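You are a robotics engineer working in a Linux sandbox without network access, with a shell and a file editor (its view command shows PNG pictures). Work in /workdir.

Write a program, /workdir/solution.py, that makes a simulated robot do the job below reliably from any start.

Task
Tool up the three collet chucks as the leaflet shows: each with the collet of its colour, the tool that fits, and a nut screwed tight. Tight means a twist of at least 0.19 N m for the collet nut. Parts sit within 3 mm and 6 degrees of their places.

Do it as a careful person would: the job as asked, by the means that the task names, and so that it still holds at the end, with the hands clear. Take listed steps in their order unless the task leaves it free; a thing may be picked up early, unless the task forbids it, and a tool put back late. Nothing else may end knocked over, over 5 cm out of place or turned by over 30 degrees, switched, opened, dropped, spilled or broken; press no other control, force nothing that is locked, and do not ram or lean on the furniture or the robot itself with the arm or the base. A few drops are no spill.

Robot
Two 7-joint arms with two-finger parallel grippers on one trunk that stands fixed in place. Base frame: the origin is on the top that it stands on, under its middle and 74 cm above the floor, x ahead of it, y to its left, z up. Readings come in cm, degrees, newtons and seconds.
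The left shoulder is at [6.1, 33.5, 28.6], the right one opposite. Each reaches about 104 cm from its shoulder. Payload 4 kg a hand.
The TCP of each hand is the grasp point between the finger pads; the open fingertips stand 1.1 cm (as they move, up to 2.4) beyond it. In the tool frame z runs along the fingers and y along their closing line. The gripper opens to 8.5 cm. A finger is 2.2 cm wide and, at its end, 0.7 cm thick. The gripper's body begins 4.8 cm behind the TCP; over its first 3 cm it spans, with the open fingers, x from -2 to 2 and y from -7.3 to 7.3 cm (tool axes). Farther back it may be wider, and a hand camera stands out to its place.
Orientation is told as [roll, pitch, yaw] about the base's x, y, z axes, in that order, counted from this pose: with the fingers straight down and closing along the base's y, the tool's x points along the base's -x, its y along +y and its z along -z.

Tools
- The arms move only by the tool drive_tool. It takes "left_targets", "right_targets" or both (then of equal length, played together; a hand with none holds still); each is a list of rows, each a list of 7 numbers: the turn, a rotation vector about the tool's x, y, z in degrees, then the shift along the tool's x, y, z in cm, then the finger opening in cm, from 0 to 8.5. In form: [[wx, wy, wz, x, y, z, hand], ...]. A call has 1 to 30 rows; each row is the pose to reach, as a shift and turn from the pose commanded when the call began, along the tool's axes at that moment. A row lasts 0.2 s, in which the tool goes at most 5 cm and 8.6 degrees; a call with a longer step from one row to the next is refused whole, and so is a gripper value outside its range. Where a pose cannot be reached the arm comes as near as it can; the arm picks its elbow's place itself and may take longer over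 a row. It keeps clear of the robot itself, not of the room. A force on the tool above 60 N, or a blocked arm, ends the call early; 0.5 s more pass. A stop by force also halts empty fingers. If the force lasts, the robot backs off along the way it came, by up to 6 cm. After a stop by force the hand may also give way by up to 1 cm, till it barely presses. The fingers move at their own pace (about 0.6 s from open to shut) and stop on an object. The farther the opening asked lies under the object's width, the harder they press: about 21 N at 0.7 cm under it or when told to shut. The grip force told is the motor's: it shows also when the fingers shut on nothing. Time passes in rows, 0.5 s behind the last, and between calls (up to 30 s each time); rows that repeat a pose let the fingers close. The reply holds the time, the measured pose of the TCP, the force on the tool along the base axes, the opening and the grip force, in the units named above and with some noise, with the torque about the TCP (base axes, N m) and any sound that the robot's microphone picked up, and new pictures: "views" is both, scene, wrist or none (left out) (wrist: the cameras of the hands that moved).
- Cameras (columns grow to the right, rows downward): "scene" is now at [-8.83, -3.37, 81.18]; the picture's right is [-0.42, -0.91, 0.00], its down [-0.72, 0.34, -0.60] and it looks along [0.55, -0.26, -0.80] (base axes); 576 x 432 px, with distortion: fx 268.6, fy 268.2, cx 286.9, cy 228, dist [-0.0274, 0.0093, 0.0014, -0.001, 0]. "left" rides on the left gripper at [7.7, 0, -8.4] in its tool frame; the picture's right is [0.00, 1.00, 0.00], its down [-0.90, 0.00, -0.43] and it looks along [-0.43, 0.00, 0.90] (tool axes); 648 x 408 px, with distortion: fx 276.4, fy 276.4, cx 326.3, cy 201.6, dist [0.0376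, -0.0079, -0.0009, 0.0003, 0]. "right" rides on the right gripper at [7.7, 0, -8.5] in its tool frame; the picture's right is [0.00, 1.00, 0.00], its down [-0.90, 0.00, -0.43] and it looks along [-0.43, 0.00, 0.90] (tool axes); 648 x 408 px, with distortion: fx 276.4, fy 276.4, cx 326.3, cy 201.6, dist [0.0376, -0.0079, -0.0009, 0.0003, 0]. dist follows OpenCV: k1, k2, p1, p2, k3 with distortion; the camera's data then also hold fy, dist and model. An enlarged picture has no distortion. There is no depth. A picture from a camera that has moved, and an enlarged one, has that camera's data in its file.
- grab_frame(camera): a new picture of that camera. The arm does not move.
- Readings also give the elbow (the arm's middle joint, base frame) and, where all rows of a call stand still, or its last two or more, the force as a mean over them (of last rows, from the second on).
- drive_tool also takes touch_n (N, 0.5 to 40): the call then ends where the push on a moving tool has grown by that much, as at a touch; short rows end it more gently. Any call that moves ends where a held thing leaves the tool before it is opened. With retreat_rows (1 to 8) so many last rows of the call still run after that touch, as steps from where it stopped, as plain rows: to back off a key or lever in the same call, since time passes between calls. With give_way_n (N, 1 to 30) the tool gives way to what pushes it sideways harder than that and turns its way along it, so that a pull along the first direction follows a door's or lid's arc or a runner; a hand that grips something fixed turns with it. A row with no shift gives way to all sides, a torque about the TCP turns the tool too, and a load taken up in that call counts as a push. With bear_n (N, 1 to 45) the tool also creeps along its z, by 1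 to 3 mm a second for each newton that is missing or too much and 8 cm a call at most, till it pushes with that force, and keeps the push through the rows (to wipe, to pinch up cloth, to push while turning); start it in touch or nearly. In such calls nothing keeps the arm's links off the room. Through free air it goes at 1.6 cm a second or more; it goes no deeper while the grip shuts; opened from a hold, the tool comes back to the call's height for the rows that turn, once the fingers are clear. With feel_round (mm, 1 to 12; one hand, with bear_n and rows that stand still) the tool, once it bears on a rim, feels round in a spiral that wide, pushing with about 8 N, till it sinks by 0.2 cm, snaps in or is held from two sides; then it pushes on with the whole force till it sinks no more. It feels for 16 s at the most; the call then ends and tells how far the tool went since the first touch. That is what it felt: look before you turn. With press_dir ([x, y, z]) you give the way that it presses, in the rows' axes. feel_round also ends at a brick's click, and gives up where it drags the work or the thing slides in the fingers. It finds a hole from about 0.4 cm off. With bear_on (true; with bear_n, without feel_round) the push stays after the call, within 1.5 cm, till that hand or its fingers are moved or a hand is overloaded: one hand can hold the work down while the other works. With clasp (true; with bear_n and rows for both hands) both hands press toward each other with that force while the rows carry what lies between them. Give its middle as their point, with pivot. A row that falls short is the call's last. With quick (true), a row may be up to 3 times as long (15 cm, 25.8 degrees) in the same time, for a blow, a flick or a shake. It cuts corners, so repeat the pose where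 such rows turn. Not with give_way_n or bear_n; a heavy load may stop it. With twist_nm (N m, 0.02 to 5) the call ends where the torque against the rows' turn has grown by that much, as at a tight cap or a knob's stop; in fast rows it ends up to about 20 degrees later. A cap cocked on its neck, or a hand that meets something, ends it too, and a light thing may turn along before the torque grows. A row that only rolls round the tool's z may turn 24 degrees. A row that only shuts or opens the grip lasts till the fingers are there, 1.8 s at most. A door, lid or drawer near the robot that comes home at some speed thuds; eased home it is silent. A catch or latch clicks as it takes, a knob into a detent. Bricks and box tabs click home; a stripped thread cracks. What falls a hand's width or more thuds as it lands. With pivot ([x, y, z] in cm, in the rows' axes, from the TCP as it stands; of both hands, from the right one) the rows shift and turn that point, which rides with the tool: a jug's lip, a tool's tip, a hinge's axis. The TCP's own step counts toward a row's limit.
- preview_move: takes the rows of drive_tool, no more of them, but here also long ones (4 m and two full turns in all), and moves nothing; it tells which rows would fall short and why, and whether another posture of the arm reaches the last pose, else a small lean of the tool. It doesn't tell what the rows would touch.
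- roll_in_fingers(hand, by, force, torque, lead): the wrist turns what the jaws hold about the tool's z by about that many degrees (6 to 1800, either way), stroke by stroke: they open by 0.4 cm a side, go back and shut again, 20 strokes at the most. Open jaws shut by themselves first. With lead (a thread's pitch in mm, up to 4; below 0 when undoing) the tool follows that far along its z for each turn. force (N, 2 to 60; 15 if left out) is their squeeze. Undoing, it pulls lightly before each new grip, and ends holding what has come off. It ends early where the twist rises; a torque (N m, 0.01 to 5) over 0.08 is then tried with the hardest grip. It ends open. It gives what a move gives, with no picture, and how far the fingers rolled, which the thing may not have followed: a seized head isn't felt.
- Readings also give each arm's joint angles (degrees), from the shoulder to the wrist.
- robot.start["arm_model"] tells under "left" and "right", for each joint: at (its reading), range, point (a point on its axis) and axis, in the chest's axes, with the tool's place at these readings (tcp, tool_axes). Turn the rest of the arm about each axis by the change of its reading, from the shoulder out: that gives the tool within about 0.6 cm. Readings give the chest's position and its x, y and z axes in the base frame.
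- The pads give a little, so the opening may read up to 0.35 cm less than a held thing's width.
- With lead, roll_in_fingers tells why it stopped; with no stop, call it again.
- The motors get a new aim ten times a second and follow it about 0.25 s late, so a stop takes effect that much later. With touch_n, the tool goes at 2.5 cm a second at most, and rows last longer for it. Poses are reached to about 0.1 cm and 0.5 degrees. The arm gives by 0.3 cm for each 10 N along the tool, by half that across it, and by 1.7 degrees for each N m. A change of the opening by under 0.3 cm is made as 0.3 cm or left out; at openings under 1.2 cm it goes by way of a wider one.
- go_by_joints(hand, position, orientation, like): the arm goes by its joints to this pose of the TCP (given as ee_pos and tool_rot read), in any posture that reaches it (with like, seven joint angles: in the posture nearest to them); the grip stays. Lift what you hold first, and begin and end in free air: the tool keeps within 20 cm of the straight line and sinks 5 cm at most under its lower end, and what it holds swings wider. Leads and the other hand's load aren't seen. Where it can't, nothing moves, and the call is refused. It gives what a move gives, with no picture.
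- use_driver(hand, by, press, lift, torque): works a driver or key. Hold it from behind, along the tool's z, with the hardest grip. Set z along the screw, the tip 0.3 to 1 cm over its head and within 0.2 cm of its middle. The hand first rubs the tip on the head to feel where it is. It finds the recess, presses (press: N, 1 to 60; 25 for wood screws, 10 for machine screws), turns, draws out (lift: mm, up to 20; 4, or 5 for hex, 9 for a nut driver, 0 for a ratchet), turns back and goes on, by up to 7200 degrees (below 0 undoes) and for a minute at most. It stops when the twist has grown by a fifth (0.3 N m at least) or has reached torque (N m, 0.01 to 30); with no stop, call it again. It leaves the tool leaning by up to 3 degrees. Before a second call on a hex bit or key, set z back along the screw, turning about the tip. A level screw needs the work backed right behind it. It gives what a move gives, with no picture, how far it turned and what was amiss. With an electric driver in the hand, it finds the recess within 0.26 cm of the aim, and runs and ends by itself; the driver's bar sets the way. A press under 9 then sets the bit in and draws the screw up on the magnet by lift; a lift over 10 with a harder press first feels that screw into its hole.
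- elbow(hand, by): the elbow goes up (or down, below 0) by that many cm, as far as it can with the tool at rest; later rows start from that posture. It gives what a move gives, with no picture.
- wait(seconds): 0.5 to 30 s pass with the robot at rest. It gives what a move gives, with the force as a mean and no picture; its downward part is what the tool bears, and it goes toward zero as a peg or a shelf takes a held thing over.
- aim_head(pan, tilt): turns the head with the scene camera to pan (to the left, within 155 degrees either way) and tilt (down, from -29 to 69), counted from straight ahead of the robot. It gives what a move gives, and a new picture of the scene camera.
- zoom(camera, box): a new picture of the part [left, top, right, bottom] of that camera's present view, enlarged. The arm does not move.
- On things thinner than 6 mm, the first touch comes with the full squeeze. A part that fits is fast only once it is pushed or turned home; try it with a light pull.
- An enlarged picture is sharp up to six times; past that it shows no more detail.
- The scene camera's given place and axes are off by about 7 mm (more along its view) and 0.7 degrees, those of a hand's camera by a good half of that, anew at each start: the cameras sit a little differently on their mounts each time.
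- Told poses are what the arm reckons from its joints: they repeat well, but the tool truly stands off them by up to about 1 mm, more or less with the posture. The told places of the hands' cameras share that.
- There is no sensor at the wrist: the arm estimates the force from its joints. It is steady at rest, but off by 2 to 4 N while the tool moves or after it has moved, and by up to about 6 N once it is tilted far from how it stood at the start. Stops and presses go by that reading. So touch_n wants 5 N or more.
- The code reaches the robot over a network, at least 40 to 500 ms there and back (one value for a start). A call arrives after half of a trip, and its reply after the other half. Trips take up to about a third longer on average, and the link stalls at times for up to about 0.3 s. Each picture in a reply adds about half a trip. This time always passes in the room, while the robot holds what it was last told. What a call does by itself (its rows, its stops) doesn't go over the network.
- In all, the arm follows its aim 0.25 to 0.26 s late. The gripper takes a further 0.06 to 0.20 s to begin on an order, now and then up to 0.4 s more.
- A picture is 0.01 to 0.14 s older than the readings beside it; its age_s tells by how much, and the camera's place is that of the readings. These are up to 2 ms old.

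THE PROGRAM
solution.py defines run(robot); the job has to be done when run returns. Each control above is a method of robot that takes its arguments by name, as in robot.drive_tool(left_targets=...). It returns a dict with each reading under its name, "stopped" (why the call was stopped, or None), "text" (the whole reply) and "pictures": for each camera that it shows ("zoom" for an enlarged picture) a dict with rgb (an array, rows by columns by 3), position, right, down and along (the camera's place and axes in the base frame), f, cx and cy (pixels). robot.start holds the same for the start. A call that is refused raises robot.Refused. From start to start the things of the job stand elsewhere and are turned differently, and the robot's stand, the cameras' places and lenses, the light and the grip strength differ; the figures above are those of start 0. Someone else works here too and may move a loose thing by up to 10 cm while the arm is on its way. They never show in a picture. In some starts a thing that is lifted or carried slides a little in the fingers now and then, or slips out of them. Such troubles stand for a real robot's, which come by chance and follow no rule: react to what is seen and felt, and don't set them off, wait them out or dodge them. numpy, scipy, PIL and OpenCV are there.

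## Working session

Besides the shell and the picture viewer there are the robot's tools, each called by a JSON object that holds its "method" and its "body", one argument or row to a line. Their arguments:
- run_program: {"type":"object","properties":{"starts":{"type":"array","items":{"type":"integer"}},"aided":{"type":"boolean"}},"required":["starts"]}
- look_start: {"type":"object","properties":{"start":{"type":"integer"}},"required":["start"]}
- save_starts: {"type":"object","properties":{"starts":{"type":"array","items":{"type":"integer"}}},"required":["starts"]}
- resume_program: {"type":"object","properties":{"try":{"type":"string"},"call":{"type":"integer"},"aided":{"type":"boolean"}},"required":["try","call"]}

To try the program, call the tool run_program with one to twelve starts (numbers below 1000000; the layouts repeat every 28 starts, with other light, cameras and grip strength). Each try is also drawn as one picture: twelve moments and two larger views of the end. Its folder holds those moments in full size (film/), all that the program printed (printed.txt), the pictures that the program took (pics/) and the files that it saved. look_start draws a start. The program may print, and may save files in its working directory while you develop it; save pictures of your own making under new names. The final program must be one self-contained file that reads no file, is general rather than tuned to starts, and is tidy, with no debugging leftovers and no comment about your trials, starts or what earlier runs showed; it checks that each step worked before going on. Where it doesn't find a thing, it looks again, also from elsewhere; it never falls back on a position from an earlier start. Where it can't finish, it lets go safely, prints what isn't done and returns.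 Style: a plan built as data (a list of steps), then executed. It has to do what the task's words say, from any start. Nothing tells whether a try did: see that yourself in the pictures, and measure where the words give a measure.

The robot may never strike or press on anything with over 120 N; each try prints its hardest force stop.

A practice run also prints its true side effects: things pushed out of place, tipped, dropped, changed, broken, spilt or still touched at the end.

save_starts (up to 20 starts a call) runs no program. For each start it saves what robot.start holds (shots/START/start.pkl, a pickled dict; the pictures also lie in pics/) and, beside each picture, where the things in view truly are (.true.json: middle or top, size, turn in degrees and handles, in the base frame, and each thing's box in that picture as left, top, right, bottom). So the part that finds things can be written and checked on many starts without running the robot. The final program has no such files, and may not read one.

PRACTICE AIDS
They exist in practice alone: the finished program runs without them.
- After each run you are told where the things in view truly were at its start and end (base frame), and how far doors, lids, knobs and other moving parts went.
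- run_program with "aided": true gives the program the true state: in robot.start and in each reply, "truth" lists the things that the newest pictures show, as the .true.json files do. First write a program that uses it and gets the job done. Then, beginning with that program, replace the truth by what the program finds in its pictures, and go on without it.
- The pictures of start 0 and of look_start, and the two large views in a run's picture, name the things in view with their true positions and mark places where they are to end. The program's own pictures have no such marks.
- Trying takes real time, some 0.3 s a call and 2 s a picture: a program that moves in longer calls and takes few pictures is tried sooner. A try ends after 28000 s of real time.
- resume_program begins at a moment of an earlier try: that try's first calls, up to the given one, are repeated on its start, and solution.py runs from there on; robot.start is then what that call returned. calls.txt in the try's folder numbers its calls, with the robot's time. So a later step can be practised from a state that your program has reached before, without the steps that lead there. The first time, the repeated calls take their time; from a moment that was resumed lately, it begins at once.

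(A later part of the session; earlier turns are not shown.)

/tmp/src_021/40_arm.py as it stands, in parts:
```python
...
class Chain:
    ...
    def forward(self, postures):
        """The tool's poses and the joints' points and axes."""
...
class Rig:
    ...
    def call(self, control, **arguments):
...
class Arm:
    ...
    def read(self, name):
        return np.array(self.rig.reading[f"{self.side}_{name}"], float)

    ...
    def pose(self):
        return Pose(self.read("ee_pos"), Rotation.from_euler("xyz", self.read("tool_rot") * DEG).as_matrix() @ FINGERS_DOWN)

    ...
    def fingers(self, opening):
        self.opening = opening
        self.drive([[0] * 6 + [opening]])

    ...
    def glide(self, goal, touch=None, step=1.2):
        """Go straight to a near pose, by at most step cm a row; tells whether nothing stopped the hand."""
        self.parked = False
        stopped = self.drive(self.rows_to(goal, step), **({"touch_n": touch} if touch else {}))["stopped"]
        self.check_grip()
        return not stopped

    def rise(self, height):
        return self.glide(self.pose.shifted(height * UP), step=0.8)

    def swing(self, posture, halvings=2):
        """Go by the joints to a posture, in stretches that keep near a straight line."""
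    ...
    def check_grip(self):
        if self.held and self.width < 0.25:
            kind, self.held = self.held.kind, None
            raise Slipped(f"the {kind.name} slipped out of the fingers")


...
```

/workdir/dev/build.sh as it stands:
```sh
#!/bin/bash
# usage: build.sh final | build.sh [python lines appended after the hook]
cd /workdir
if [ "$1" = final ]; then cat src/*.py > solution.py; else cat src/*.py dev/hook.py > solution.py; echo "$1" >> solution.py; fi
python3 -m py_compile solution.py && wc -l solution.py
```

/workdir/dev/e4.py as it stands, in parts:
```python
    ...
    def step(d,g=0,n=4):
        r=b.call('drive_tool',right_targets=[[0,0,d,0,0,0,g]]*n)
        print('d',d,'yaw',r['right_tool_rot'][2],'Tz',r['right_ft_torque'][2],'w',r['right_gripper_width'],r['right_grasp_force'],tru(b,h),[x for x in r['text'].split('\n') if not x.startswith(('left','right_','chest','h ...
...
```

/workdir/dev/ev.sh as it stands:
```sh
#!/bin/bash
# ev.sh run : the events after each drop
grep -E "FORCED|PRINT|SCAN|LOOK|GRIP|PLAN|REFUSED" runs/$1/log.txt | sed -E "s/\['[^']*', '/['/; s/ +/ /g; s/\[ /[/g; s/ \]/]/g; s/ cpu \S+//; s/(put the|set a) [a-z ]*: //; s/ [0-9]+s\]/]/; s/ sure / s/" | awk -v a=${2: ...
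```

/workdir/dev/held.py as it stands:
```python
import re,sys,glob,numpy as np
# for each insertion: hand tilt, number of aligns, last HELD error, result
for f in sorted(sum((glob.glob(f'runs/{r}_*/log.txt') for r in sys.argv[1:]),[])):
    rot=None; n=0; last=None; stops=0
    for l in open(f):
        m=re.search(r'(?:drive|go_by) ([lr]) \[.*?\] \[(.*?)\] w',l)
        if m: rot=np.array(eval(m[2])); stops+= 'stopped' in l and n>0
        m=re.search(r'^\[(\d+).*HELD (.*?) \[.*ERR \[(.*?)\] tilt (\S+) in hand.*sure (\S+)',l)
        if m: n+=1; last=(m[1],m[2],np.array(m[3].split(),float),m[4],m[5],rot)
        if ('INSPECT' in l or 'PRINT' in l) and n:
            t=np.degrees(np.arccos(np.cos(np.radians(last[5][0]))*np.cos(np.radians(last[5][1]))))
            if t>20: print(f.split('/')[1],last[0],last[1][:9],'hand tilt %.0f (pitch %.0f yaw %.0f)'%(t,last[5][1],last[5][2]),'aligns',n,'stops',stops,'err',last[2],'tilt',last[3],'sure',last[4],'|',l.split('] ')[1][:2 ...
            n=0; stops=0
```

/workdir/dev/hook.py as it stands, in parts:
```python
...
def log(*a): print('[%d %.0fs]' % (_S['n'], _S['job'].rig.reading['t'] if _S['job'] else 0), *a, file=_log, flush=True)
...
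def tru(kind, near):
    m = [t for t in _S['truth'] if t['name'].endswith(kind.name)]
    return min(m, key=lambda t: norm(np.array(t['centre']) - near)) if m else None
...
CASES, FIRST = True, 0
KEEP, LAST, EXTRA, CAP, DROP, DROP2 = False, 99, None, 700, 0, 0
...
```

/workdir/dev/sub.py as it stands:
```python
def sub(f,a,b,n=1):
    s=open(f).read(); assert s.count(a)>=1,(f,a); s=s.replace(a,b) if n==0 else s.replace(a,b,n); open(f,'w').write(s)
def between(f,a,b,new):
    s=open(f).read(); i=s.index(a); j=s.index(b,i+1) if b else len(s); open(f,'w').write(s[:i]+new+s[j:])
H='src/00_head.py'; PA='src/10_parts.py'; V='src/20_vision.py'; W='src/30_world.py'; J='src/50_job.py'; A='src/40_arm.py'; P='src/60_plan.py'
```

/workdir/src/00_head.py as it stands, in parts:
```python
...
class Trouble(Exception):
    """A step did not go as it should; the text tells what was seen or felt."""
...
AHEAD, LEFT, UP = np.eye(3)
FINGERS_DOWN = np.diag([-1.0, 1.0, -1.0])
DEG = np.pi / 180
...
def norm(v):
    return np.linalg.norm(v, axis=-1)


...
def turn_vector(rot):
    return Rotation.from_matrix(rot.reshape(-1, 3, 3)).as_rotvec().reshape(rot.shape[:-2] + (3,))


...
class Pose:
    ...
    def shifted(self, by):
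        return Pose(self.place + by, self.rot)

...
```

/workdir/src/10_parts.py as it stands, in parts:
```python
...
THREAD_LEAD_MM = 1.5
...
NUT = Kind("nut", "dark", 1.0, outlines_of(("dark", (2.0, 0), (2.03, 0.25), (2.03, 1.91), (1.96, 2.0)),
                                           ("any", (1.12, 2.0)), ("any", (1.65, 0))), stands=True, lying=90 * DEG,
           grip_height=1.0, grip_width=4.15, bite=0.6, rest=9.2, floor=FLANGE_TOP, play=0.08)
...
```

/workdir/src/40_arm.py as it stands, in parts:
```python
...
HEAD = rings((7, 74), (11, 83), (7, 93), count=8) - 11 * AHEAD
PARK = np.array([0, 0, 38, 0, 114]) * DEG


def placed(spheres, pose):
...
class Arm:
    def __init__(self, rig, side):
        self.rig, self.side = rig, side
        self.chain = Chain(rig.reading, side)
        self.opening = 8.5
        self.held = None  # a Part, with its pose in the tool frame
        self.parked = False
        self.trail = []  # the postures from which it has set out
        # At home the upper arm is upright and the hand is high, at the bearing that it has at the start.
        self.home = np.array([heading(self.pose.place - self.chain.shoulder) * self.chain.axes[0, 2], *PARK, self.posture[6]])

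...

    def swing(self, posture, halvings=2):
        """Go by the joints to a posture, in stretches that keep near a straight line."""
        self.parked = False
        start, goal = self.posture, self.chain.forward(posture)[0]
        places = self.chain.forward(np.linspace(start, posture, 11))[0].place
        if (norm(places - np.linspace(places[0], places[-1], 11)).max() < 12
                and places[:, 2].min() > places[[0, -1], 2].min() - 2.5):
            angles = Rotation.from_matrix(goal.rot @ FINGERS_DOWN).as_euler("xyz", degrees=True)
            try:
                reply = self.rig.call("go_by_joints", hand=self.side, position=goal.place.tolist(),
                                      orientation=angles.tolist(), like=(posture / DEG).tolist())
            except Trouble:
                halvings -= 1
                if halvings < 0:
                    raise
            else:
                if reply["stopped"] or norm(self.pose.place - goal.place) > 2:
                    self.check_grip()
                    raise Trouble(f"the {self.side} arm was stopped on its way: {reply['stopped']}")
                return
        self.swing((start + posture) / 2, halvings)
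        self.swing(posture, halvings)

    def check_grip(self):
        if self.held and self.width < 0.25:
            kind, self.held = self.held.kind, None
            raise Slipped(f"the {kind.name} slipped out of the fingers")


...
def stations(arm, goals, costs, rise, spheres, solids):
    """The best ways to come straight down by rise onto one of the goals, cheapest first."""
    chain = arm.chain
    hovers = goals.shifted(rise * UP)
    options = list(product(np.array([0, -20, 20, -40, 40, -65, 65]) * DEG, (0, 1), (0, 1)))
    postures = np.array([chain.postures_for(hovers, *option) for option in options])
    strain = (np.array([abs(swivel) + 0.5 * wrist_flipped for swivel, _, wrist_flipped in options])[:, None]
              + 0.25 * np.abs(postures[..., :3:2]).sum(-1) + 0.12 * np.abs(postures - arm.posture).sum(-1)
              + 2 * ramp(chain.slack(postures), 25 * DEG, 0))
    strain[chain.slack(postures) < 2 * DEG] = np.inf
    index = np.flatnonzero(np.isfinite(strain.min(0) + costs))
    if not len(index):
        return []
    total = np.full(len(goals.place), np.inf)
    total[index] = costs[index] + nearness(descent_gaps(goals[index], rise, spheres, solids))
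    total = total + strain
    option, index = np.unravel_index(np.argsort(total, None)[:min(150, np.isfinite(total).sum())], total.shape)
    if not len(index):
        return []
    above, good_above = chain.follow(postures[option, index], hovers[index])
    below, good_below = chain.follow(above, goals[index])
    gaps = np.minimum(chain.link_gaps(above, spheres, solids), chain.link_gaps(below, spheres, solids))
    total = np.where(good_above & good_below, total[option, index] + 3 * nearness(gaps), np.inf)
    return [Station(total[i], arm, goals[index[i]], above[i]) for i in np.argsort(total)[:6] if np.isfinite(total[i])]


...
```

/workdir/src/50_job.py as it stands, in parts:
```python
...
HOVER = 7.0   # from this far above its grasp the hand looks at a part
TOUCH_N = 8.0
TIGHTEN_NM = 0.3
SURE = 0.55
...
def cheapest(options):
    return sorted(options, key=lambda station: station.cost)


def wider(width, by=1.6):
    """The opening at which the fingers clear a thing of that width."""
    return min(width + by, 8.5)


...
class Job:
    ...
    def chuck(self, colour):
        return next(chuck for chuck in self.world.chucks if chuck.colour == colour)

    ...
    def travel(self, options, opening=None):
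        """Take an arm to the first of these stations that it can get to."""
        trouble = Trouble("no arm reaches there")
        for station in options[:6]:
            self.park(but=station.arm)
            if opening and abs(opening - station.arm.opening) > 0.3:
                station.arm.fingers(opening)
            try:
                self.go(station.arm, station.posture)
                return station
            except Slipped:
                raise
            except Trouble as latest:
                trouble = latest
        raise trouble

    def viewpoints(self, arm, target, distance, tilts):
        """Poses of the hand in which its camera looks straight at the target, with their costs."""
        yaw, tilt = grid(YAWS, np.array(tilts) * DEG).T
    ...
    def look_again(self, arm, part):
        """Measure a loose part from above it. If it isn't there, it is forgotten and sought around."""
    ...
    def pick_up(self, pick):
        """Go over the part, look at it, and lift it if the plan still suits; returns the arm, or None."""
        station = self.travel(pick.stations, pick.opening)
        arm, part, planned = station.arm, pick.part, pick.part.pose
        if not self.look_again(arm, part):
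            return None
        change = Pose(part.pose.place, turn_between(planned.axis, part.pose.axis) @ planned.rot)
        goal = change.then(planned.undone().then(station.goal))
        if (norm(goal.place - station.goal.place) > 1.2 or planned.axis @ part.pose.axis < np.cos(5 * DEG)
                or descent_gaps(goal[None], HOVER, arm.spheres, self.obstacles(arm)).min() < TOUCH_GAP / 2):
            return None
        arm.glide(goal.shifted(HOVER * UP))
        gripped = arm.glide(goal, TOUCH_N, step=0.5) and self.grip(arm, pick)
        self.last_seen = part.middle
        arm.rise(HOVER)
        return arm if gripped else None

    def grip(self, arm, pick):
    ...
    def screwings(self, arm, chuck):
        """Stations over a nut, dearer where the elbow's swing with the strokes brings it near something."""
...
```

```bash
cd /workdir; python3 - <<'E'
exec(open('dev/sub.py').read())
between(A,"    def swing(self, posture, halvings=2):","    def check_grip",'''    def swing(self, posture):
        """Go by the joints to a posture, in stretches that keep near a straight line."""
        self.parked = False
        start, goal = self.posture, self.chain.forward(posture)[0]
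        places = self.chain.forward(np.linspace(start, posture, 11))[0].place
        if (norm(places - np.linspace(places[0], places[-1], 11)).max() < 12
                and places[:, 2].min() > places[[0, -1], 2].min() - 2.5):
            stopped = self.go_by_joints(goal, posture)
            if stopped == "refused" and np.abs(posture - start).max() < 12 * DEG:
                stopped = not self.glide(goal, TOUCH_N)  # Near the robot's own body only this kind of move is granted.
            if stopped != "refused":
                if stopped or norm(self.pose.place - goal.place) > 2:
                    self.check_grip()
                    raise Trouble(f"the {self.side} arm was stopped on its way")
                return
        self.swing((start + posture) / 2)
        self.swing(posture)

    def go_by_joints(self, goal, posture):
        """Tells why the arm did not get there, or None."""
        angles = Rotation.from_matrix(goal.rot @ FINGERS_DOWN).as_euler("xyz", degrees=True)
        try:
            return self.rig.call("go_by_joints", hand=self.side, position=goal.place.tolist(),
                                 orientation=angles.tolist(), like=(posture / DEG).tolist())["stopped"]
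        except Trouble:
            return "refused"

''')
sub(J,'TOUCH_N = 8.0\n','')
sub(A,'PARK = np.array([0, 0, 38, 0, 114]) * DEG\n','PARK = np.array([0, 0, 38, 0, 114]) * DEG\nTOUCH_N = 8.0\n')
sub(A,"        self.trail = []  # the postures from which it has set out\n","        self.trail = []  # the postures from which it has set out\n        self.shunned = []  # poses of the hand that have not served\n")
sub(A,"    hovers = goals.shifted(rise * UP)\n","""    hovers = goals.shifted(rise * UP)
    for shunned in arm.shunned:
        alike = norm(turn_vector(goals.rot @ shunned.rot.T)) < 25 * DEG
        costs = costs + 2.5 * alike * (norm(goals.place - shunned.place) < 2)
""")
sub(J,"""            except Trouble as latest:
                trouble = latest
        raise trouble

    def viewpoints""","""            except Trouble as latest:
                station.arm.shunned.append(station.goal)
                trouble = latest
        raise trouble

    def viewpoints""")
sub(J,"""        if not self.look_again(arm, part):
            return None
""","""        if not self.look_again(arm, part):
            arm.shunned.append(station.goal)
            return None
""")
sub(J,"""        arm.rise(HOVER)
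        return arm if gripped else None
""","""        arm.shunned += [] if gripped else [goal]
        arm.rise(HOVER)
        return arm if gripped else None
""")
E
grep -n "def turn_vector" -A6 src/00_head.py; grep -n "cases\|^call\|^10[0-6]" runs/021_start16/calls.txt | head; ls runs/021_start16/c09* runs/021_start16/c10*;  W=150 dev/ev.sh 021_start16 80 110 | head
```

```text
63:def turn_vector(rot):
64-    return Rotation.from_matrix(rot.reshape(-1, 3, 3)).as_rotvec().reshape(rot.shape[:-2] + (3,))
65-
66-
67-def turn_between(a, b):
68-    """The smallest rotation that takes direction a to direction b."""
69-    across = np.cross(a, b)
100:100 187.0 s zoom
101:101 187.2 s zoom
102:102 194.2 s zoom
103:103 196.1 s drive_tool
104:104 198.9 s go_by_joints
105:105 201.0 s go_by_joints
106:106 202.6 s go_by_joints
runs/021_start16/c092_inspect.pkl
runs/021_start16/c093_inspect.pkl
runs/021_start16/c094_inspect.pkl
runs/021_start16/c101_scan.pkl
[82] LOOK True green collet [15.82 -21.12 1.7] sl0.0 ERR [0.12 0.08 0.] tilt 0 s1.00
[86] GRIP True green collet [15.82 -21.12 1.7] sl0.0 ERR [0.02 0.08 0.] tilt 0 s0.86 [0.2 -0. 4.18]
[87] FORCED DROP green collet
[90] PRINT the green collet slipped out of the fingers
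[102] SCAN scene ['green collet [8.42 -27. 1.21] sl84.7 ERR [0.12 -0.1 0.11] tilt 83'] missing []
[102] PLAN green collet [8.42 -27. 1.21] sl84.7 ERR [0.12 -0.1 0.11] tilt 83 left cost 4.7 tilt 30
[104] REFUSED go_by_joints was refused: it found no way there; nothing moved {'hand': 'left', 'position': array([10., -26., 10.]), 'orientation': arra
[105] REFUSED go_by_joints was refused: it found no way there; nothing moved {'hand': 'left', 'position': array([10., -26., 10.]), 'orientation': arra
[106] REFUSED go_by_joints was refused: it found no way there; nothing moved {'hand': 'left', 'position': array([10., -26., 10.]), 'orientation': arra
[106] REFUSED go_by_joints was refused: it found no way there; nothing moved {'hand': 'left', 'position': array([10., -26., 10.]), 'orientation': arra
```

```bash
cd /workdir; python3 - <<'E'
exec(open('dev/sub.py').read())
between(A,"    def swing(self, posture):","    def check_grip",'''    def swing(self, posture):
        """Go by the joints to a posture, in stretches that keep near a straight line."""
        self.parked = False
        start, goal = self.posture, self.chain.forward(posture)[0]
        places = self.chain.forward(np.linspace(start, posture, 11))[0].place
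        straight = (norm(places - np.linspace(places[0], places[-1], 11)).max() < 12
                    and places[:, 2].min() > places[[0, -1], 2].min() - 2.5)
        if not (straight and self.go_by_joints(goal, posture)):
            if np.abs(posture - start).max() > 12 * DEG:
                self.swing((start + posture) / 2)
                return self.swing(posture)
            self.glide(goal, TOUCH_N)  # Close to the robot's own body, only this kind of move is granted.
        if self.rig.reading["stopped"] or norm(self.pose.place - goal.place) > 2:
            self.check_grip()
            raise Trouble(f"the {self.side} arm was stopped on its way")

    def go_by_joints(self, goal, posture):
        """Tells whether the move was granted."""
        angles = Rotation.from_matrix(goal.rot @ FINGERS_DOWN).as_euler("xyz", degrees=True)
        try:
            self.rig.call("go_by_joints", hand=self.side, position=goal.place.tolist(),
                          orientation=angles.tolist(), like=(posture / DEG).tolist())
        except Trouble:
            return False
        return True

''')
E
sed -n 86,93p runs/021_start16/calls.txt; sed -n 425,430p runs/021_start14/calls.txt; grep -E "STEP" runs/021_start16/log.txt | head -8 | tail -3
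dev/build.sh "RESUME(('021_start16/c092', 6, 6), ('021_start14/c428', 10, 10))"; ls runs/021_start14/c42*
```

```text
86 172.0 s drive_tool
87 175.7 s drive_tool
88 177.3 s drive_tool
89 178.3 s drive_tool
90 179.8 s drive_tool
91 182.5 s go_by_joints
92 185.2 s go_by_joints
93 185.3 s zoom
425 779.0 s drive_tool
426 781.4 s drive_tool
427 784.3 s go_by_joints
428 787.2 s go_by_joints
429 787.5 s zoom
430 787.9 s zoom
[30 54s] STEP 5 put the yellow collet into the yellow chuck
[74 141s] STEP 6 put the green collet into the green chuck
[153 326s] STEP 7 put the red collet into the red chuck
2046 solution.py
runs/021_start14/c420_look_again.pkl
runs/021_start14/c423_grip.pkl
runs/021_start14/c428_inspect.pkl
runs/021_start14/c429_inspect.pkl
```

{"method": "resume_program", "body": {
  "try": "021_start16",
  "call": 92,
  "aided": true
}}

```text
start 16: the program ran to its end; ended at 371 s after 106 calls; force stops 0; side effects: none; picture: runs/023_start16/film.png
truly, at the start (base frame, cm): yellow collet middle [26.9, 4.5, 1.7], turned -147.0 degrees; grinding point middle [20.0, -7.0, 3.9], turned 0.0 degrees; green collet middle [15.7, -21.2, 1.7], turned -21.0 degrees; deburring brush middle [25.5, -7.0, 3.9], turned 0.0 degrees; red collet middle [25.4, -24.4, 1.7], turned -11.0 degrees; edge finder middle [14.5, -7.0, 3.9], turned 0.0 degrees; collet nut middle [85.2, -10.8, 1.0], turned 138.0 degrees; collet nut middle [70.6, -14.4, 1.0], turned -51.0 degrees; collet nut middle [44.9, -22.2, 1.0], turned 113.0 degrees; leaflet middle [44.9, 24.7, 13.3], turned 13.0 degrees
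truly, at the end (base frame, cm): yellow collet middle [38.5, -10.0, 8.9], turned -97.0 degrees; grinding point middle [20.0, -7.0, 3.9], turned 0.0 degrees; green collet middle [48.0, -10.0, 8.9], turned -35.0 degrees; deburring brush middle [25.5, -7.0, 3.9], turned 0.0 degrees; red collet middle [25.5, -24.9, 1.7], turned -15.0 degrees; edge finder middle [14.5, -7.0, 3.9], turned 0.0 degrees; collet nut middle [85.2, -10.8, 1.0], turned 138.0 degrees; collet nut middle [70.6, -14.4, 1.0], turned -51.0 degrees; collet nut middle [44.9, -22.2, 1.0], turned 113.0 degrees; leaflet middle [44.9, 24.7, 13.3], turned 13.0 degrees
put the green collet into the green chuck: the green collet slipped out of the fingers
put the green collet into the green chuck: the green collet slipped out of the fingers
All three chucks are tooled up.
```

{"method": "resume_program", "body": {
  "try": "021_start14",
  "call": 428,
  "aided": true
}}

```text
start 14: the program ran to its end; ended at 1020 s after 105 calls; force stops 0; side effects: none; picture: runs/024_start14/film.png
truly, at the start (base frame, cm): yellow collet middle [25.2, -25.8, 1.7], turned -164.0 degrees; grinding point middle [30.0, -7.0, 3.9], turned 0.0 degrees; green collet middle [34.0, -23.7, 1.7], turned 101.0 degrees; deburring brush middle [35.5, -7.0, 3.9], turned 0.0 degrees; red collet middle [52.5, -1.7, 1.7], turned 142.0 degrees; edge finder middle [24.5, -7.0, 3.9], turned 0.0 degrees; collet nut middle [88.0, -11.2, 1.0], turned 105.0 degrees; collet nut middle [81.8, 0.2, 1.0], turned 42.0 degrees; collet nut middle [68.4, -23.6, 1.0], turned -45.0 degrees; leaflet middle [61.0, 23.1, 13.3], turned -20.0 degrees
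truly, at the end (base frame, cm): yellow collet middle [48.5, -10.0, 8.9], turned 71.0 degrees; grinding point middle [52.0, 8.9, 0.8], turned -136.0 degrees; green collet middle [58.0, -10.0, 8.9], turned 85.0 degrees; deburring brush middle [54.0, 14.8, 0.7], turned -119.0 degrees; red collet middle [68.8, 3.3, 1.1], turned 130.0 degrees; edge finder middle [67.5, -10.1, 10.1], turned -150.0 degrees; collet nut middle [88.0, -11.2, 1.0], turned 105.0 degrees; collet nut middle [81.8, 0.2, 1.0], turned 42.0 degrees; collet nut middle [68.4, -23.6, 1.0], turned -45.0 degrees; leaflet middle [61.0, 23.1, 13.3], turned -20.0 degrees
All three chucks are tooled up.
```

```bash
cd /workdir; W=150 dev/ev.sh 023_start16 | head -30; echo; W=150 dev/ev.sh 024_start14 | head -20
```

```text
[11] SCAN scene [] missing []
[11] PLAN green collet [8.41 -27.01 1.21] sl84.7 ERR [0.11 -0.11 0.11] tilt 83 left cost 4.7 tilt 30
[13] REFUSED go_by_joints was refused: it found no way there; nothing moved {'hand': 'left', 'position': array([10., -26., 10.]), 'orientation': array
[14] REFUSED go_by_joints was refused: it found no way there; nothing moved {'hand': 'left', 'position': array([10., -26., 10.]), 'orientation': array
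[15] REFUSED go_by_joints was refused: it found no way there; nothing moved {'hand': 'left', 'position': array([10., -26., 10.]), 'orientation': array
[17] LOOK True green collet [8.56 -26.65 1.2] sl82.7 ERR [0.26 0.25 0.1] tilt 83 s1.02
[21] GRIP True green collet [8.56 -26.65 1.2] sl82.7 ERR [0.26 0.25 0.1] tilt 82 s0.74 [-1.98 0. 3.2]
[22] PRINT the green collet slipped out of the fingers
[34] SCAN scene [] missing []
[34] PLAN green collet [8.56 -27.11 1.21] sl84.7 ERR [0.16 -0.11 0.11] tilt 83 left cost 4.6 tilt 30
[36] REFUSED go_by_joints was refused: it found no way there; nothing moved {'hand': 'left', 'position': array([10., -26., 10.]), 'orientation': array
[37] REFUSED go_by_joints was refused: it found no way there; nothing moved {'hand': 'left', 'position': array([10., -26., 10.]), 'orientation': array
[38] REFUSED go_by_joints was refused: it found no way there; nothing moved {'hand': 'left', 'position': array([10., -26., 10.]), 'orientation': array
[40] LOOK True green collet [8.71 -26.74 1.17] sl82.6 ERR [0.31 0.26 0.07] tilt 83 s1.02
[44] GRIP True green collet [8.71 -26.74 1.17] sl82.6 ERR [0.21 0.26 0.07] tilt 83 s0.77 [-2.01 -0. 3.27]
[45] REFUSED go_by_joints was refused: it found no way there; nothing moved {'hand': 'left', 'position': array([48., -8., 20.]), 'orientation': array(
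[46] PRINT the green collet slipped out of the fingers
[59] SCAN scene ['green collet [27.36 -23.37 1.1] sl80.9 ERR [0.16 -0.07 0.] tilt 83'] missing []
[59] PLAN green collet [27.36 -23.37 1.1] sl80.9 ERR [0.16 -0.07 0.] tilt 83 left ROUGH 4.6 cost 4.0 tilt 0
[63] LOOK True green collet [27.23 -23.26 1.25] sl86.1 ERR [0.03 0.04 0.15] tilt 83 s1.04
[63] PLAN green collet [27.23 -23.26 1.25] sl86.1 ERR [0.03 0.04 0.15] tilt 83 left ROUGH 4.4 cost 3.4 tilt 0
[65] LOOK True green collet [27.23 -23.25 1.27] sl85.7 ERR [0.03 0.05 0.17] tilt 83 s1.04
[69] GRIP True green collet [27.23 -23.25 1.27] sl85.7 ERR [0.03 0.05 0.07] tilt 88 s0.38 [-0.05 1.7 1.45]
[76] PLAN green collet [50.44 5.52 1.3] sl86.0 ERR [0.14 0.22 0.2] tilt 83 left cost 2.5 tilt 22
[79] LOOK True green collet [50.32 5.49 1.22] sl80.3 ERR [0.02 0.19 0.12] tilt 83 s0.98
[79] PLAN green collet [50.32 5.49 1.22] sl80.3 ERR [0.02 0.19 0.12] tilt 83 left cost 2.1 tilt 22
[81] LOOK True green collet [50.32 5.47 1.24] sl79.6 ERR [0.02 0.17 0.14] tilt 83 s0.96
[85] GRIP True green collet [50.32 5.47 1.24] sl79.6 ERR [0.02 0.17 0.14] tilt 82 s0.26 [2.26 0. 3.01]
[86] REFUSED go_by_joints was refused: it found no way there; nothing moved {'hand': 'left', 'position': array([48., -9., 20.]), 'orientation': array(
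[98] PRINT All three chucks are tooled up.

[16] SCAN scene [] missing ['edge finder']
[22] SCAN right ['nut [88.01 -11.18 1.] sl0.0 ERR [0.01 0.02 0.] tilt 0'] missing ['edge finder']
[28] SCAN right ['nut [88.01 -11.18 1.] sl0.0 ERR [0.01 0.02 0.] tilt 0'] missing ['edge finder']
[34] SCAN right ['nut [88.01 -11.18 1.] sl0.0 ERR [0.01 0.02 0.] tilt 0'] missing ['edge finder']
[40] SCAN right ['nut [88.01 -11.18 1.] sl0.0 ERR [0.01 0.02 0.] tilt 0'] missing ['edge finder']
[44] SCAN left ['nut [88.01 -11.18 1.] sl0.0 ERR [0.01 0.02 0.] tilt 0'] missing ['edge finder']
[47] SCAN right ['nut [88.01 -11.18 1.] sl0.0 ERR [0.01 0.02 0.] tilt 0'] missing ['edge finder']
[53] SCAN right ['nut [88.01 -11.18 1.] sl0.0 ERR [0.01 0.02 0.] tilt 0'] missing ['edge finder']
[57] SCAN right ['nut [88.01 -11.18 1.] sl0.0 ERR [0.01 0.02 0.] tilt 0'] missing ['edge finder']
[61] SCAN right ['nut [88.01 -11.18 1.] sl0.0 ERR [0.01 0.02 0.] tilt 0'] missing ['edge finder']
[78] SCAN scene ['edge finder [80.53 -34.16 0.61] sl86.8 ERR [0.33 -0.06 -0.09] tilt 87'] missing []
[78] PLAN edge finder [80.53 -34.16 0.61] sl86.8 ERR [0.33 -0.06 -0.09] tilt 87 right cost 3.8 tilt 14
[81] LOOK True edge finder [80.1 -34.3 0.55] sl87.9 ERR [-0.1 -0.2 -0.15] tilt 87 s0.76
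[85] GRIP True edge finder [80.1 -34.3 0.55] sl87.9 ERR [-0.1 -0.2 -0.15] tilt 87 s0.82 [4.61 -0. 3.72]
[86] REFUSED go_by_joints was refused: it found no way there; nothing moved {'hand': 'right', 'position': array([68., -12., 30.]), 'orientation': arra
[104] PRINT All three chucks are tooled up.
```

```bash
cd /workdir; sed -n '/^\[\(19\|2[0-2]\|4[2-6]\) /p' runs/023_start16/log.txt | grep -v " GL " | cut -c1-250; python3 dev/held.py 021
```

```text
[19 217s]    drive l [9.69, -25.55, 2.86] [-0.1, -28.0, -136.3] w 4.17 F [0.9, -0.2, 0.3] T -0.11 q [ 70  50  -6  94 -44  30 -79] 
[21 218s]    drive l [9.7, -25.56, 2.87] [-0.1, -28.0, -136.3] w 2.3 F [0.9, -0.1, 0.5] T -0.08 q [ 70  50  -6  94 -44  30 -79] 
[21 218s] GRIP True green collet [  8.56 -26.65   1.2 ] sl82.7 ERR [0.26 0.25 0.1 ] tilt 82 sure 0.74 [-1.98  0.    3.2 ]
[22 220s]    drive l [9.65, -25.56, 5.61] [-0.1, -28.0, -136.3] w 0.0 F [-0.8, 1.4, 0.4] T -0.05 q [ 71  47  -4  94 -42  33 -82] ['stopped in row 6 (left hand): the held thing left the tool; the commanded pose is now the measured one']
[22 220s]   INHAND green collet true-believed [1.04 0.19 2.66] dz -2.84 tilt 83 vs 83
[22 220s] PRINT put the green collet into the green chuck: the green collet slipped out of the fingers
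[42 258s]    drive l [9.82, -25.6, 2.91] [0.1, -27.6, -133.3] w 4.13 F [0.8, 0.7, -0.4] T 0.07 q [ 71  50  -5  95 -45  28 -81] 
[44 259s]    drive l [9.83, -25.59, 2.92] [0.1, -27.6, -133.3] w 2.38 F [0.9, 1.1, -0.2] T 0.0 q [ 71  50  -5  95 -45  28 -81] 
[44 259s] GRIP True green collet [  8.71 -26.74   1.17] sl82.6 ERR [0.21 0.26 0.07] tilt 83 sure 0.77 [-2.01 -0.    3.27]
[45 263s]    drive l [9.83, -25.48, 9.79] [-0.1, -27.3, -133.3] w 2.38 F [1.5, 2.4, -2.5] T -0.19 q [ 74  42   0  94 -41  37 -89] 
[45 263s]   INHAND green collet true-believed [0.02 0.01 0.48] dz -0.43 tilt 61 vs 82
[45 263s] REFUSED go_by_joints was refused: it found no way there; nothing moved {'hand': 'left', 'position': array([48., -8., 20.]), 'orientation': array([-0., 55., 90.]), 'like': array([ 22.,  36.,   1., 104., -80.,  52., 130.])}
[46 267s]    go_by l [19.19, -23.33, 11.61] [20.5, -16.9, -170.7] w 0.0 F [0.6, 0.3, 0.2] T -0.07 q [ 69  38   5  97 -43  36 -44] ['stopped (left hand): the held thing left the tool; the commanded pose is now the measured one']
[46 267s]   INHAND green collet true-believed [11.24 -1.53  5.41] dz -8.63 tilt 83 vs 74
[46 267s] PRINT put the green collet into the green chuck: the green collet slipped out of the fingers
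021_start14 147 yellow co hand tilt 60 (pitch -60 yaw 90) aligns 2 stops 0 err [-0.02 -0.14  0.05] tilt 2 sure 0.72 | ok
021_start14 263 red colle hand tilt 82 (pitch 82 yaw -90) aligns 2 stops 0 err [-0.06 -0.15 -0.16] tilt 0 sure 0.68 | ok
021_start14 342 grinding  hand tilt 75 (pitch 75 yaw -75) aligns 3 stops 0 err [ 0.04 -0.16 -0.16] tilt 1 sure 0.83 | ok
021_start14 411 deburring hand tilt 73 (pitch -73 yaw -60) aligns 4 stops 0 err [ 0.04 -0.09 -0.06] tilt 1 sure 0.66 | ok
021_start14 737 nut hand tilt 22 (pitch 22 yaw -165) aligns 2 stops 0 err [-0.05 -0.07  0.04] tilt 0 sure 0.77 | ok
021_start14 766 nut hand tilt 30 (pitch -30 yaw 105) aligns 2 stops 0 err [ 0.04 -0.04 -0.02] tilt 0 sure 0.71 | ok
021_start16 70 yellow co hand tilt 76 (pitch 76 yaw -75) aligns 2 stops 0 err [-0.04  0.05  0.09] tilt 3 sure 0.73 | ok
021_start16 221 red colle hand tilt 63 (pitch -63 yaw 105) aligns 2 stops 0 err [0.03 0.16 0.06] tilt 1 sure 0.76 | ok
021_start16 317 edge find hand tilt 80 (pitch 80 yaw -91) aligns 3 stops 0 err [ 0.02  0.17 -0.11] tilt 1 sure 0.87 | ok
021_start16 372 nut hand tilt 22 (pitch 22 yaw -165) aligns 2 stops 0 err [0.07 0.16 0.07] tilt 0 sure 0.74 | ok
021_start18 176 deburring hand tilt 61 (pitch -61 yaw 90) aligns 3 stops 0 err [0.03 0.07 0.07] tilt 1 sure 0.72 | ok
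021_start18 250 nut hand tilt 30 (pitch 30 yaw -150) aligns 2 stops 0 err [-0.07 -0.03  0.08] tilt 0 sure 0.58 | ok
021_start21 187 red colle hand tilt 82 (pitch 82 yaw -89) aligns 2 stops 0 err [-0.02  0.07  0.01] tilt 1 sure 0.76 | ok
021_start21 252 grinding  hand tilt 75 (pitch 75 yaw -76) aligns 6 stops 0 err [-0.06  0.1   0.07] tilt 0 sure 0.88 | ok
021_start21 348 edge find hand tilt 77 (pitch 77 yaw -91) aligns 2 stops 0 err [ 0.02  0.14 -0.08] tilt 0 sure 0.90 | ok
021_start21 477 nut hand tilt 68 (pitch -68 yaw 90) aligns 2 stops 0 err [-0.05  0.1   0.07] tilt 1 sure 0.76 | ok
021_start22 91 yellow co hand tilt 61 (pitch -61 yaw 90) aligns 2 stops 0 err [-0.02 -0.03  0.01] tilt 2 sure 0.72 | ok
021_start22 138 green col hand tilt 62 (pitch -62 yaw 90) aligns 2 stops 0 err [ 0.   -0.08  0.03] tilt 3 sure 0.77 | ok
021_start22 181 red colle hand tilt 62 (pitch 62 yaw -90) aligns 2 stops 0 err [-0.03 -0.08  0.02] tilt 0 sure 0.79 | ok
021_start22 237 grinding  hand tilt 86 (pitch -86 yaw 89) aligns 6 stops 0 err [0.1  0.03 0.04] tilt 1 sure 0.79 | ok
021_start24 87 yellow co hand tilt 62 (pitch -62 yaw -60) aligns 3 stops 0 err [-0.23  0.02  0.12] tilt 1 sure 0.68 | ok
021_start24 183 grinding  hand tilt 74 (pitch 74 yaw -165) aligns 3 stops 0 err [-0.07 -0.14  0.05] tilt 1 sure 0.77 | ok
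021_start24 259 nut hand tilt 38 (pitch 38 yaw 165) aligns 2 stops 0 err [-0.02 -0.07  0.09] tilt 0 sure 0.88 | ok
021_start24 330 nut hand tilt 68 (pitch -68 yaw 90) aligns 2 stops 0 err [-0.06 -0.02  0.01] tilt 1 sure 0.66 | ok
021_start24 402 nut hand tilt 61 (pitch 61 yaw -90) aligns 2 stops 0 err [-0.04  0.03 -0.03] tilt 1 sure 0.65 | ok
021_start26 122 green col hand tilt 60 (pitch 60 yaw -150) aligns 2 stops 0 err [-0.05 -0.    0.18] tilt 0 sure 0.56 | ok
021_start26 168 red colle hand tilt 70 (pitch -70 yaw 90) aligns 2 stops 0 err [0.1  0.03 0.01] tilt 2 sure 0.79 | ok
021_start26 218 grinding  hand tilt 71 (pitch 71 yaw -164) aligns 3 stops 0 err [-0.03  0.04  0.29] tilt 4 sure 0.74 | ok
021_start26 333 edge find hand tilt 77 (pitch -77 yaw 90) aligns 3 stops 0 err [ 0.04  0.03 -0.02] tilt 1 sure 0.81 | ok
021_start26 456 nut hand tilt 22 (pitch 22 yaw -75) aligns 3 stops 0 err [-0.04  0.12 -0.01] tilt 0 sure 0.67 | ok
021_start27 125 green col hand tilt 77 (pitch 77 yaw -134) aligns 2 stops 0 err [ 0.01  0.06 -0.  ] tilt 1 sure 0.71 | ok
021_start27 173 red colle hand tilt 85 (pitch -85 yaw 62) aligns 2 stops 0 err [0.   0.03 0.08] tilt 2 sure 0.72 | ok
021_start27 254 deburring hand tilt 85 (pitch -85 yaw 89) aligns 6 stops 0 err [-0.01  0.14  0.17] tilt 1 sure 0.80 | ok
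021_start27 371 nut hand tilt 68 (pitch 68 yaw -90) aligns 2 stops 0 err [-0.02  0.1  -0.03] tilt 1 sure 0.66 | ok
```

```bash
cd /workdir; ls -d runs/015*; grep -E "STEP 1[1-3]|roll_" runs/015_start1/log.txt | head -6 | cut -c1-420; ls runs/015_start1/c1[5-9]*inspect* | head
```

```text
runs/015_start10
runs/015_start11
runs/015_start12
runs/015_start15
runs/015_start2
runs/015_start23
runs/015_start3
runs/015_start4
runs/015_start5
runs/015_start6
runs/015_start7
runs/015_start8grep: runs/015_start1/log.txt: No such file or directory
ls: cannot access 'runs/015_start1/c1[5-9]*inspect*': No such file or directory
```

```bash
cd /workdir; grep -E "STEP 1[1-3]|roll_" runs/015_start2/log.txt | head -6 | cut -c1-520; ls runs/015_start2/c1[5-9]*inspect* | head -4; sed -n '/STEP 12/,/STEP 13/p' runs/015_start2/log.txt | grep -v " GL " | cut -c1-140
```

```text
[135 277s] STEP 11 set a nut on the yellow chuck
[152 314s] STEP 12 screw the nut of the yellow chuck tight
[158 390s]    roll_ r [38.55, -10.01, 11.43] [-0.6, 0.5, -0.6] w 6.31 F [-1.2, 0.0, -0.4] T 0.2 q [  74   38   59  112  -40   54 -176] ['fingers rolled: 930.0', 'strokes: 6']
[159 444s]    roll_ r [38.54, -9.99, 11.29] [0.7, 0.5, 94.1] w 6.31 F [-0.2, 0.7, 0.6] T 0.19 q [  57   30   31  112  -21   45 -100] ['fingers rolled: 501.0', 'strokes: 5', 'stopped: the twist at the wrist rose to the torque asked for']
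[162 448s] STEP 13 set a nut on the green chuck
[185 575s]    roll_ r [47.97, -10.01, 11.63] [-0.4, -0.6, 5.2] w 6.19 F [-0.5, 0.2, 0.9] T 0.16 q [  59   42   48   98  -36   57 -172] ['fingers rolled: 910.0', 'strokes: 6']
[152 314s] STEP 12 screw the nut of the yellow chuck tight
[153 317s]    go_by r [38.47, -10.01, 18.86] [-0.2, 0.0, -150.2] w 5.81 F [-0.3, 0.3, 0.8] T 0.14 q [ 34  20  -1 106   0  54  -6] 
[153 317s] AT cost 2.1 cpu 0.0
[154 317s] CHUCK right yellow [ 38.48 -10.05   6.77]
[155 318s]    drive r [38.48, -10.13, 18.86] [-0.2, 0.0, -149.8] w 5.81 F [-0.5, 0.6, 0.8] T 0.12 q [ 34  20  -2 106   0  54  -5] 
[156 324s]    drive r [38.51, -10.06, 11.82] [0.3, -0.2, -149.8] w 5.81 F [-1.5, 0.8, 1.8] T 0.2 q [ 34  27  -1 111   1  42  -6] 
[157 325s]    drive r [38.53, -10.07, 11.81] [0.0, 0.3, -150.1] w 5.81 F [-1.1, 1.2, 1.3] T 0.17 q [ 34  26  -1 112   1  41  -6] 
[158 390s]    roll_ r [38.55, -10.01, 11.43] [-0.6, 0.5, -0.6] w 6.31 F [-1.2, 0.0, -0.4] T 0.2 q [  74   38   59  112  -40   54 -176] ['fin
[159 444s]    roll_ r [38.54, -9.99, 11.29] [0.7, 0.5, 94.1] w 6.31 F [-0.2, 0.7, 0.6] T 0.19 q [  57   30   31  112  -21   45 -100] ['finge
[160 445s]    drive r [38.54, -9.99, 11.28] [0.7, 0.5, 94.1] w 5.81 F [-0.2, 0.6, 0.5] T 0.2 q [  57   30   31  112  -21   45 -100] 
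[161 448s]    drive r [38.51, -10.0, 16.29] [0.7, 0.5, 94.1] w 5.81 F [-2.4, -0.5, -1.7] T 0.24 q [  60   25   33  108  -16   53 -104] 
[162 448s] CHUCK right yellow [ 38.53 -10.02   6.77]
[162 448s] INSPECT right yellow nut [ 38.55 -10.04   9.65] sl0.2 ERR [ 0.05 -0.04  0.05] tilt 0 sure 0.80
[162 448s] STEP 13 set a nut on the green chuckls: cannot access 'runs/015_start2/c1[5-9]*inspect*': No such file or directory
```

```bash
cd /workdir; cat > /tmp/probe.txt <<'E'
TIGHTEN_NM = 0.1
def probe(job):
    rig = job.rig; chuck = job.chuck('yellow')
    options = cheapest(station for arm in job.arms for station in job.screwings(arm, chuck))
    station = job.travel(options, wider(NUT.grip_width)); arm = station.arm
    arm.glide(station.goal, TOUCH_N, step=0.5); arm.glide(station.goal)
    def show(tag):
        rig.call('grab_frame', camera='scene'); t = tru(NUT, chuck.place); log('NUT', tag, {k: v for k, v in t.items() if k not in ('box', 'handles', 'name', 'size')})
    show('0.1')
    for tq in (0.15, 0.19, 0.25, 0.3, 0.3, 0.45, 0.6, 0.8, 1.1, 1.5):
        r = rig.call('roll_in_fingers', hand=arm.side, by=300, force=20, torque=tq, lead=THREAD_LEAD_MM)
        show(tq)
    arm.fingers(6); arm.rise(5)
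_carry2 = carry_out
def carry_out(job, step):
    return True if step.group in ('green', 'red') else _carry2(job, step)
LAST = 12; EXTRA = probe; CASES = False
E
dev/build.sh "$(cat /tmp/probe.txt)"
```

```text
2062 solution.py
```

{"method": "run_program", "body": {
  "starts": [2],
  "aided": true
}}

```text
start 2: the program ran to its end; ended at 521 s after 129 calls; force stops 0; side effects: none; picture: runs/025_start2/film.png
truly, at the start (base frame, cm): yellow collet middle [47.7, -23.9, 1.7], turned 99.0 degrees; grinding point middle [20.0, -7.0, 3.9], turned 0.0 degrees; green collet middle [39.6, -28.1, 1.7], turned 131.0 degrees; deburring brush middle [25.5, -7.0, 3.9], turned 0.0 degrees; red collet middle [31.4, -1.8, 1.7], turned 179.0 degrees; edge finder middle [14.5, -7.0, 3.9], turned 0.0 degrees; collet nut middle [71.3, 1.7, 1.0], turned 43.0 degrees; collet nut middle [58.1, -2.6, 1.0], turned -162.0 degrees; collet nut middle [91.5, -11.1, 1.0], turned 79.0 degrees; leaflet middle [42.2, 13.1, 13.3], turned 3.0 degrees
truly, at the end (base frame, cm): yellow collet middle [38.4, -10.0, 8.9], turned 123.0 degrees; grinding point middle [38.4, -10.0, 10.1], turned -15.0 degrees; green collet middle [39.6, -28.1, 1.7], turned 131.0 degrees; deburring brush middle [25.5, -7.0, 3.9], turned 0.0 degrees; red collet middle [31.4, -1.8, 1.7], turned 179.0 degrees; edge finder middle [14.5, -7.0, 3.9], turned 0.0 degrees; collet nut middle [38.5, -10.0, 9.6], turned 58.0 degrees; collet nut middle [58.1, -2.6, 1.0], turned -162.0 degrees; collet nut middle [91.5, -11.1, 1.0], turned 79.0 degrees; leaflet middle [42.2, 13.1, 13.3], turned 3.0 degrees
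All three chucks are tooled up.
```

```bash
cd /workdir; grep -E "NUT|roll_" runs/025_start2/log.txt | sed -E 's/ q \[[^]]*\]//' | cut -c1-260
```

```text
[99 277s]    roll_ r [38.52, -10.03, 11.51] [-0.5, 0.2, -0.5] w 6.31 F [-1.2, 0.2, 1.2] T 0.23 ['fingers rolled: 930.0', 'strokes: 6']
[100 331s]    roll_ r [38.53, -10.04, 11.31] [0.7, 0.4, 109.7] w 6.31 F [-0.8, 1.0, 0.0] T 0.22 ['fingers rolled: 476.0', 'strokes: 5', 'stopped: the twist at the wrist rose to the torque asked for']
[107 347s] NUT 0.1 {'centre': [38.5, -10.0, 9.6], 'yaw': 77.0, 'tilt': 0, 'foot_top_z': [8.6, 10.6]}
[108 359s]    roll_ r [38.42, -10.05, 11.32] [0.0, 0.4, -167.3] w 6.31 F [-0.6, 0.0, -0.4] T 0.28 ['fingers rolled: 1.0', 'strokes: 2', 'stopped: the twist at the wrist rose to the torque asked for']
[109 359s] NUT 0.15 {'centre': [38.5, -10.0, 9.6], 'yaw': 73.0, 'tilt': 0, 'foot_top_z': [8.6, 10.6]}
[110 371s]    roll_ r [38.41, -10.04, 11.31] [0.0, 0.3, -169.8] w 6.31 F [-0.8, -0.2, 0.1] T 0.33 ['fingers rolled: 2.0', 'strokes: 2', 'stopped: the twist at the wrist rose to the torque asked for']
[111 371s] NUT 0.19 {'centre': [38.5, -10.0, 9.6], 'yaw': 69.0, 'tilt': 0, 'foot_top_z': [8.6, 10.6]}
[112 383s]    roll_ r [38.41, -10.04, 11.3] [0.0, 0.3, -173.1] w 6.31 F [-0.9, -0.2, 0.2] T 0.32 ['fingers rolled: 1.0', 'strokes: 2', 'stopped: the twist at the wrist rose to the torque asked for']
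[113 383s] NUT 0.25 {'centre': [38.5, -10.0, 9.6], 'yaw': 65.0, 'tilt': 0, 'foot_top_z': [8.6, 10.6]}
[114 395s]    roll_ r [38.4, -10.04, 11.29] [-0.1, 0.3, -176.2] w 6.31 F [-1.1, -0.7, -0.6] T 0.23 ['fingers rolled: 1.0', 'strokes: 2', 'stopped: the twist at the wrist rose to the torque asked for']
[115 395s] NUT 0.3 {'centre': [38.5, -10.0, 9.6], 'yaw': 61.0, 'tilt': 0, 'foot_top_z': [8.6, 10.6]}
[116 407s]    roll_ r [38.38, -10.03, 11.29] [0.0, 0.3, 179.5] w 6.19 F [-0.9, 0.5, 0.2] T 0.16 ['fingers rolled: 2.0', 'strokes: 2', 'stopped: the twist at the wrist rose to the torque asked for']
[117 407s] NUT 0.3 {'centre': [38.5, -10.0, 9.6], 'yaw': 60.0, 'tilt': 0, 'foot_top_z': [8.6, 10.6]}
[118 421s]    roll_ r [38.4, -10.0, 11.28] [0.0, 0.3, 163.6] w 6.31 F [-1.0, 0.2, -0.4] T 0.05 ['fingers rolled: 12.0', 'strokes: 2', 'stopped: the twist at the wrist rose to the torque asked for']
[119 421s] NUT 0.45 {'centre': [38.5, -10.0, 9.6], 'yaw': 59.0, 'tilt': 0, 'foot_top_z': [8.6, 10.6]}
[120 433s]    roll_ r [38.42, -10.0, 11.28] [0.2, 0.3, 162.0] w 6.12 F [-1.4, -1.2, -0.1] T -0.02 ['fingers rolled: 1.0', 'strokes: 2', 'stopped: the twist at the wrist rose to the torque asked for']
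[121 433s] NUT 0.6 {'centre': [38.5, -10.0, 9.6], 'yaw': 58.0, 'tilt': 0, 'foot_top_z': [8.6, 10.6]}
[122 447s]    roll_ r [38.41, -9.94, 11.27] [0.0, 0.3, 130.9] w 6.12 F [-1.4, 0.1, -0.1] T 0.25 ['fingers rolled: 28.0', 'strokes: 2', 'stopped: the twist at the wrist rose to the torque asked for']
[123 447s] NUT 0.8 {'centre': [38.5, -10.0, 9.6], 'yaw': 58.0, 'tilt': 0, 'foot_top_z': [8.6, 10.6]}
[124 481s]    roll_ r [38.49, -10.04, 11.43] [0.0, -0.2, 57.2] w 6.12 F [-0.7, -0.2, -0.1] T 0.26 ['fingers rolled: 222.0', 'strokes: 4', 'stopped: it turns too hard, or the strokes slip, at about 1.01 N m']
[125 481s] NUT 1.1 {'centre': [38.5, -10.0, 9.6], 'yaw': 58.0, 'tilt': 0, 'foot_top_z': [8.6, 10.6]}
[126 516s]    roll_ r [38.39, -9.83, 11.71] [-0.3, -0.2, 119.1] w 6.29 F [-1.4, 0.4, 1.0] T 0.08 ['fingers rolled: 300.0', 'strokes: 3']
[127 516s] NUT 1.5 {'centre': [38.5, -10.0, 9.6], 'yaw': 58.0, 'tilt': 0, 'foot_top_z': [8.6, 10.6]}
```

```bash
cd /workdir; sed -i 's/^TIGHTEN_NM = 0.3/TIGHTEN_NM = 0.45/' src/50_job.py; dev/build.sh "CAP = 1200"; df -h /workdir | tail -1; du -sh runs
```

```text
2046 solution.py
/dev/vda        252G  8.0G   74G  10% /
6.4G	runs
```

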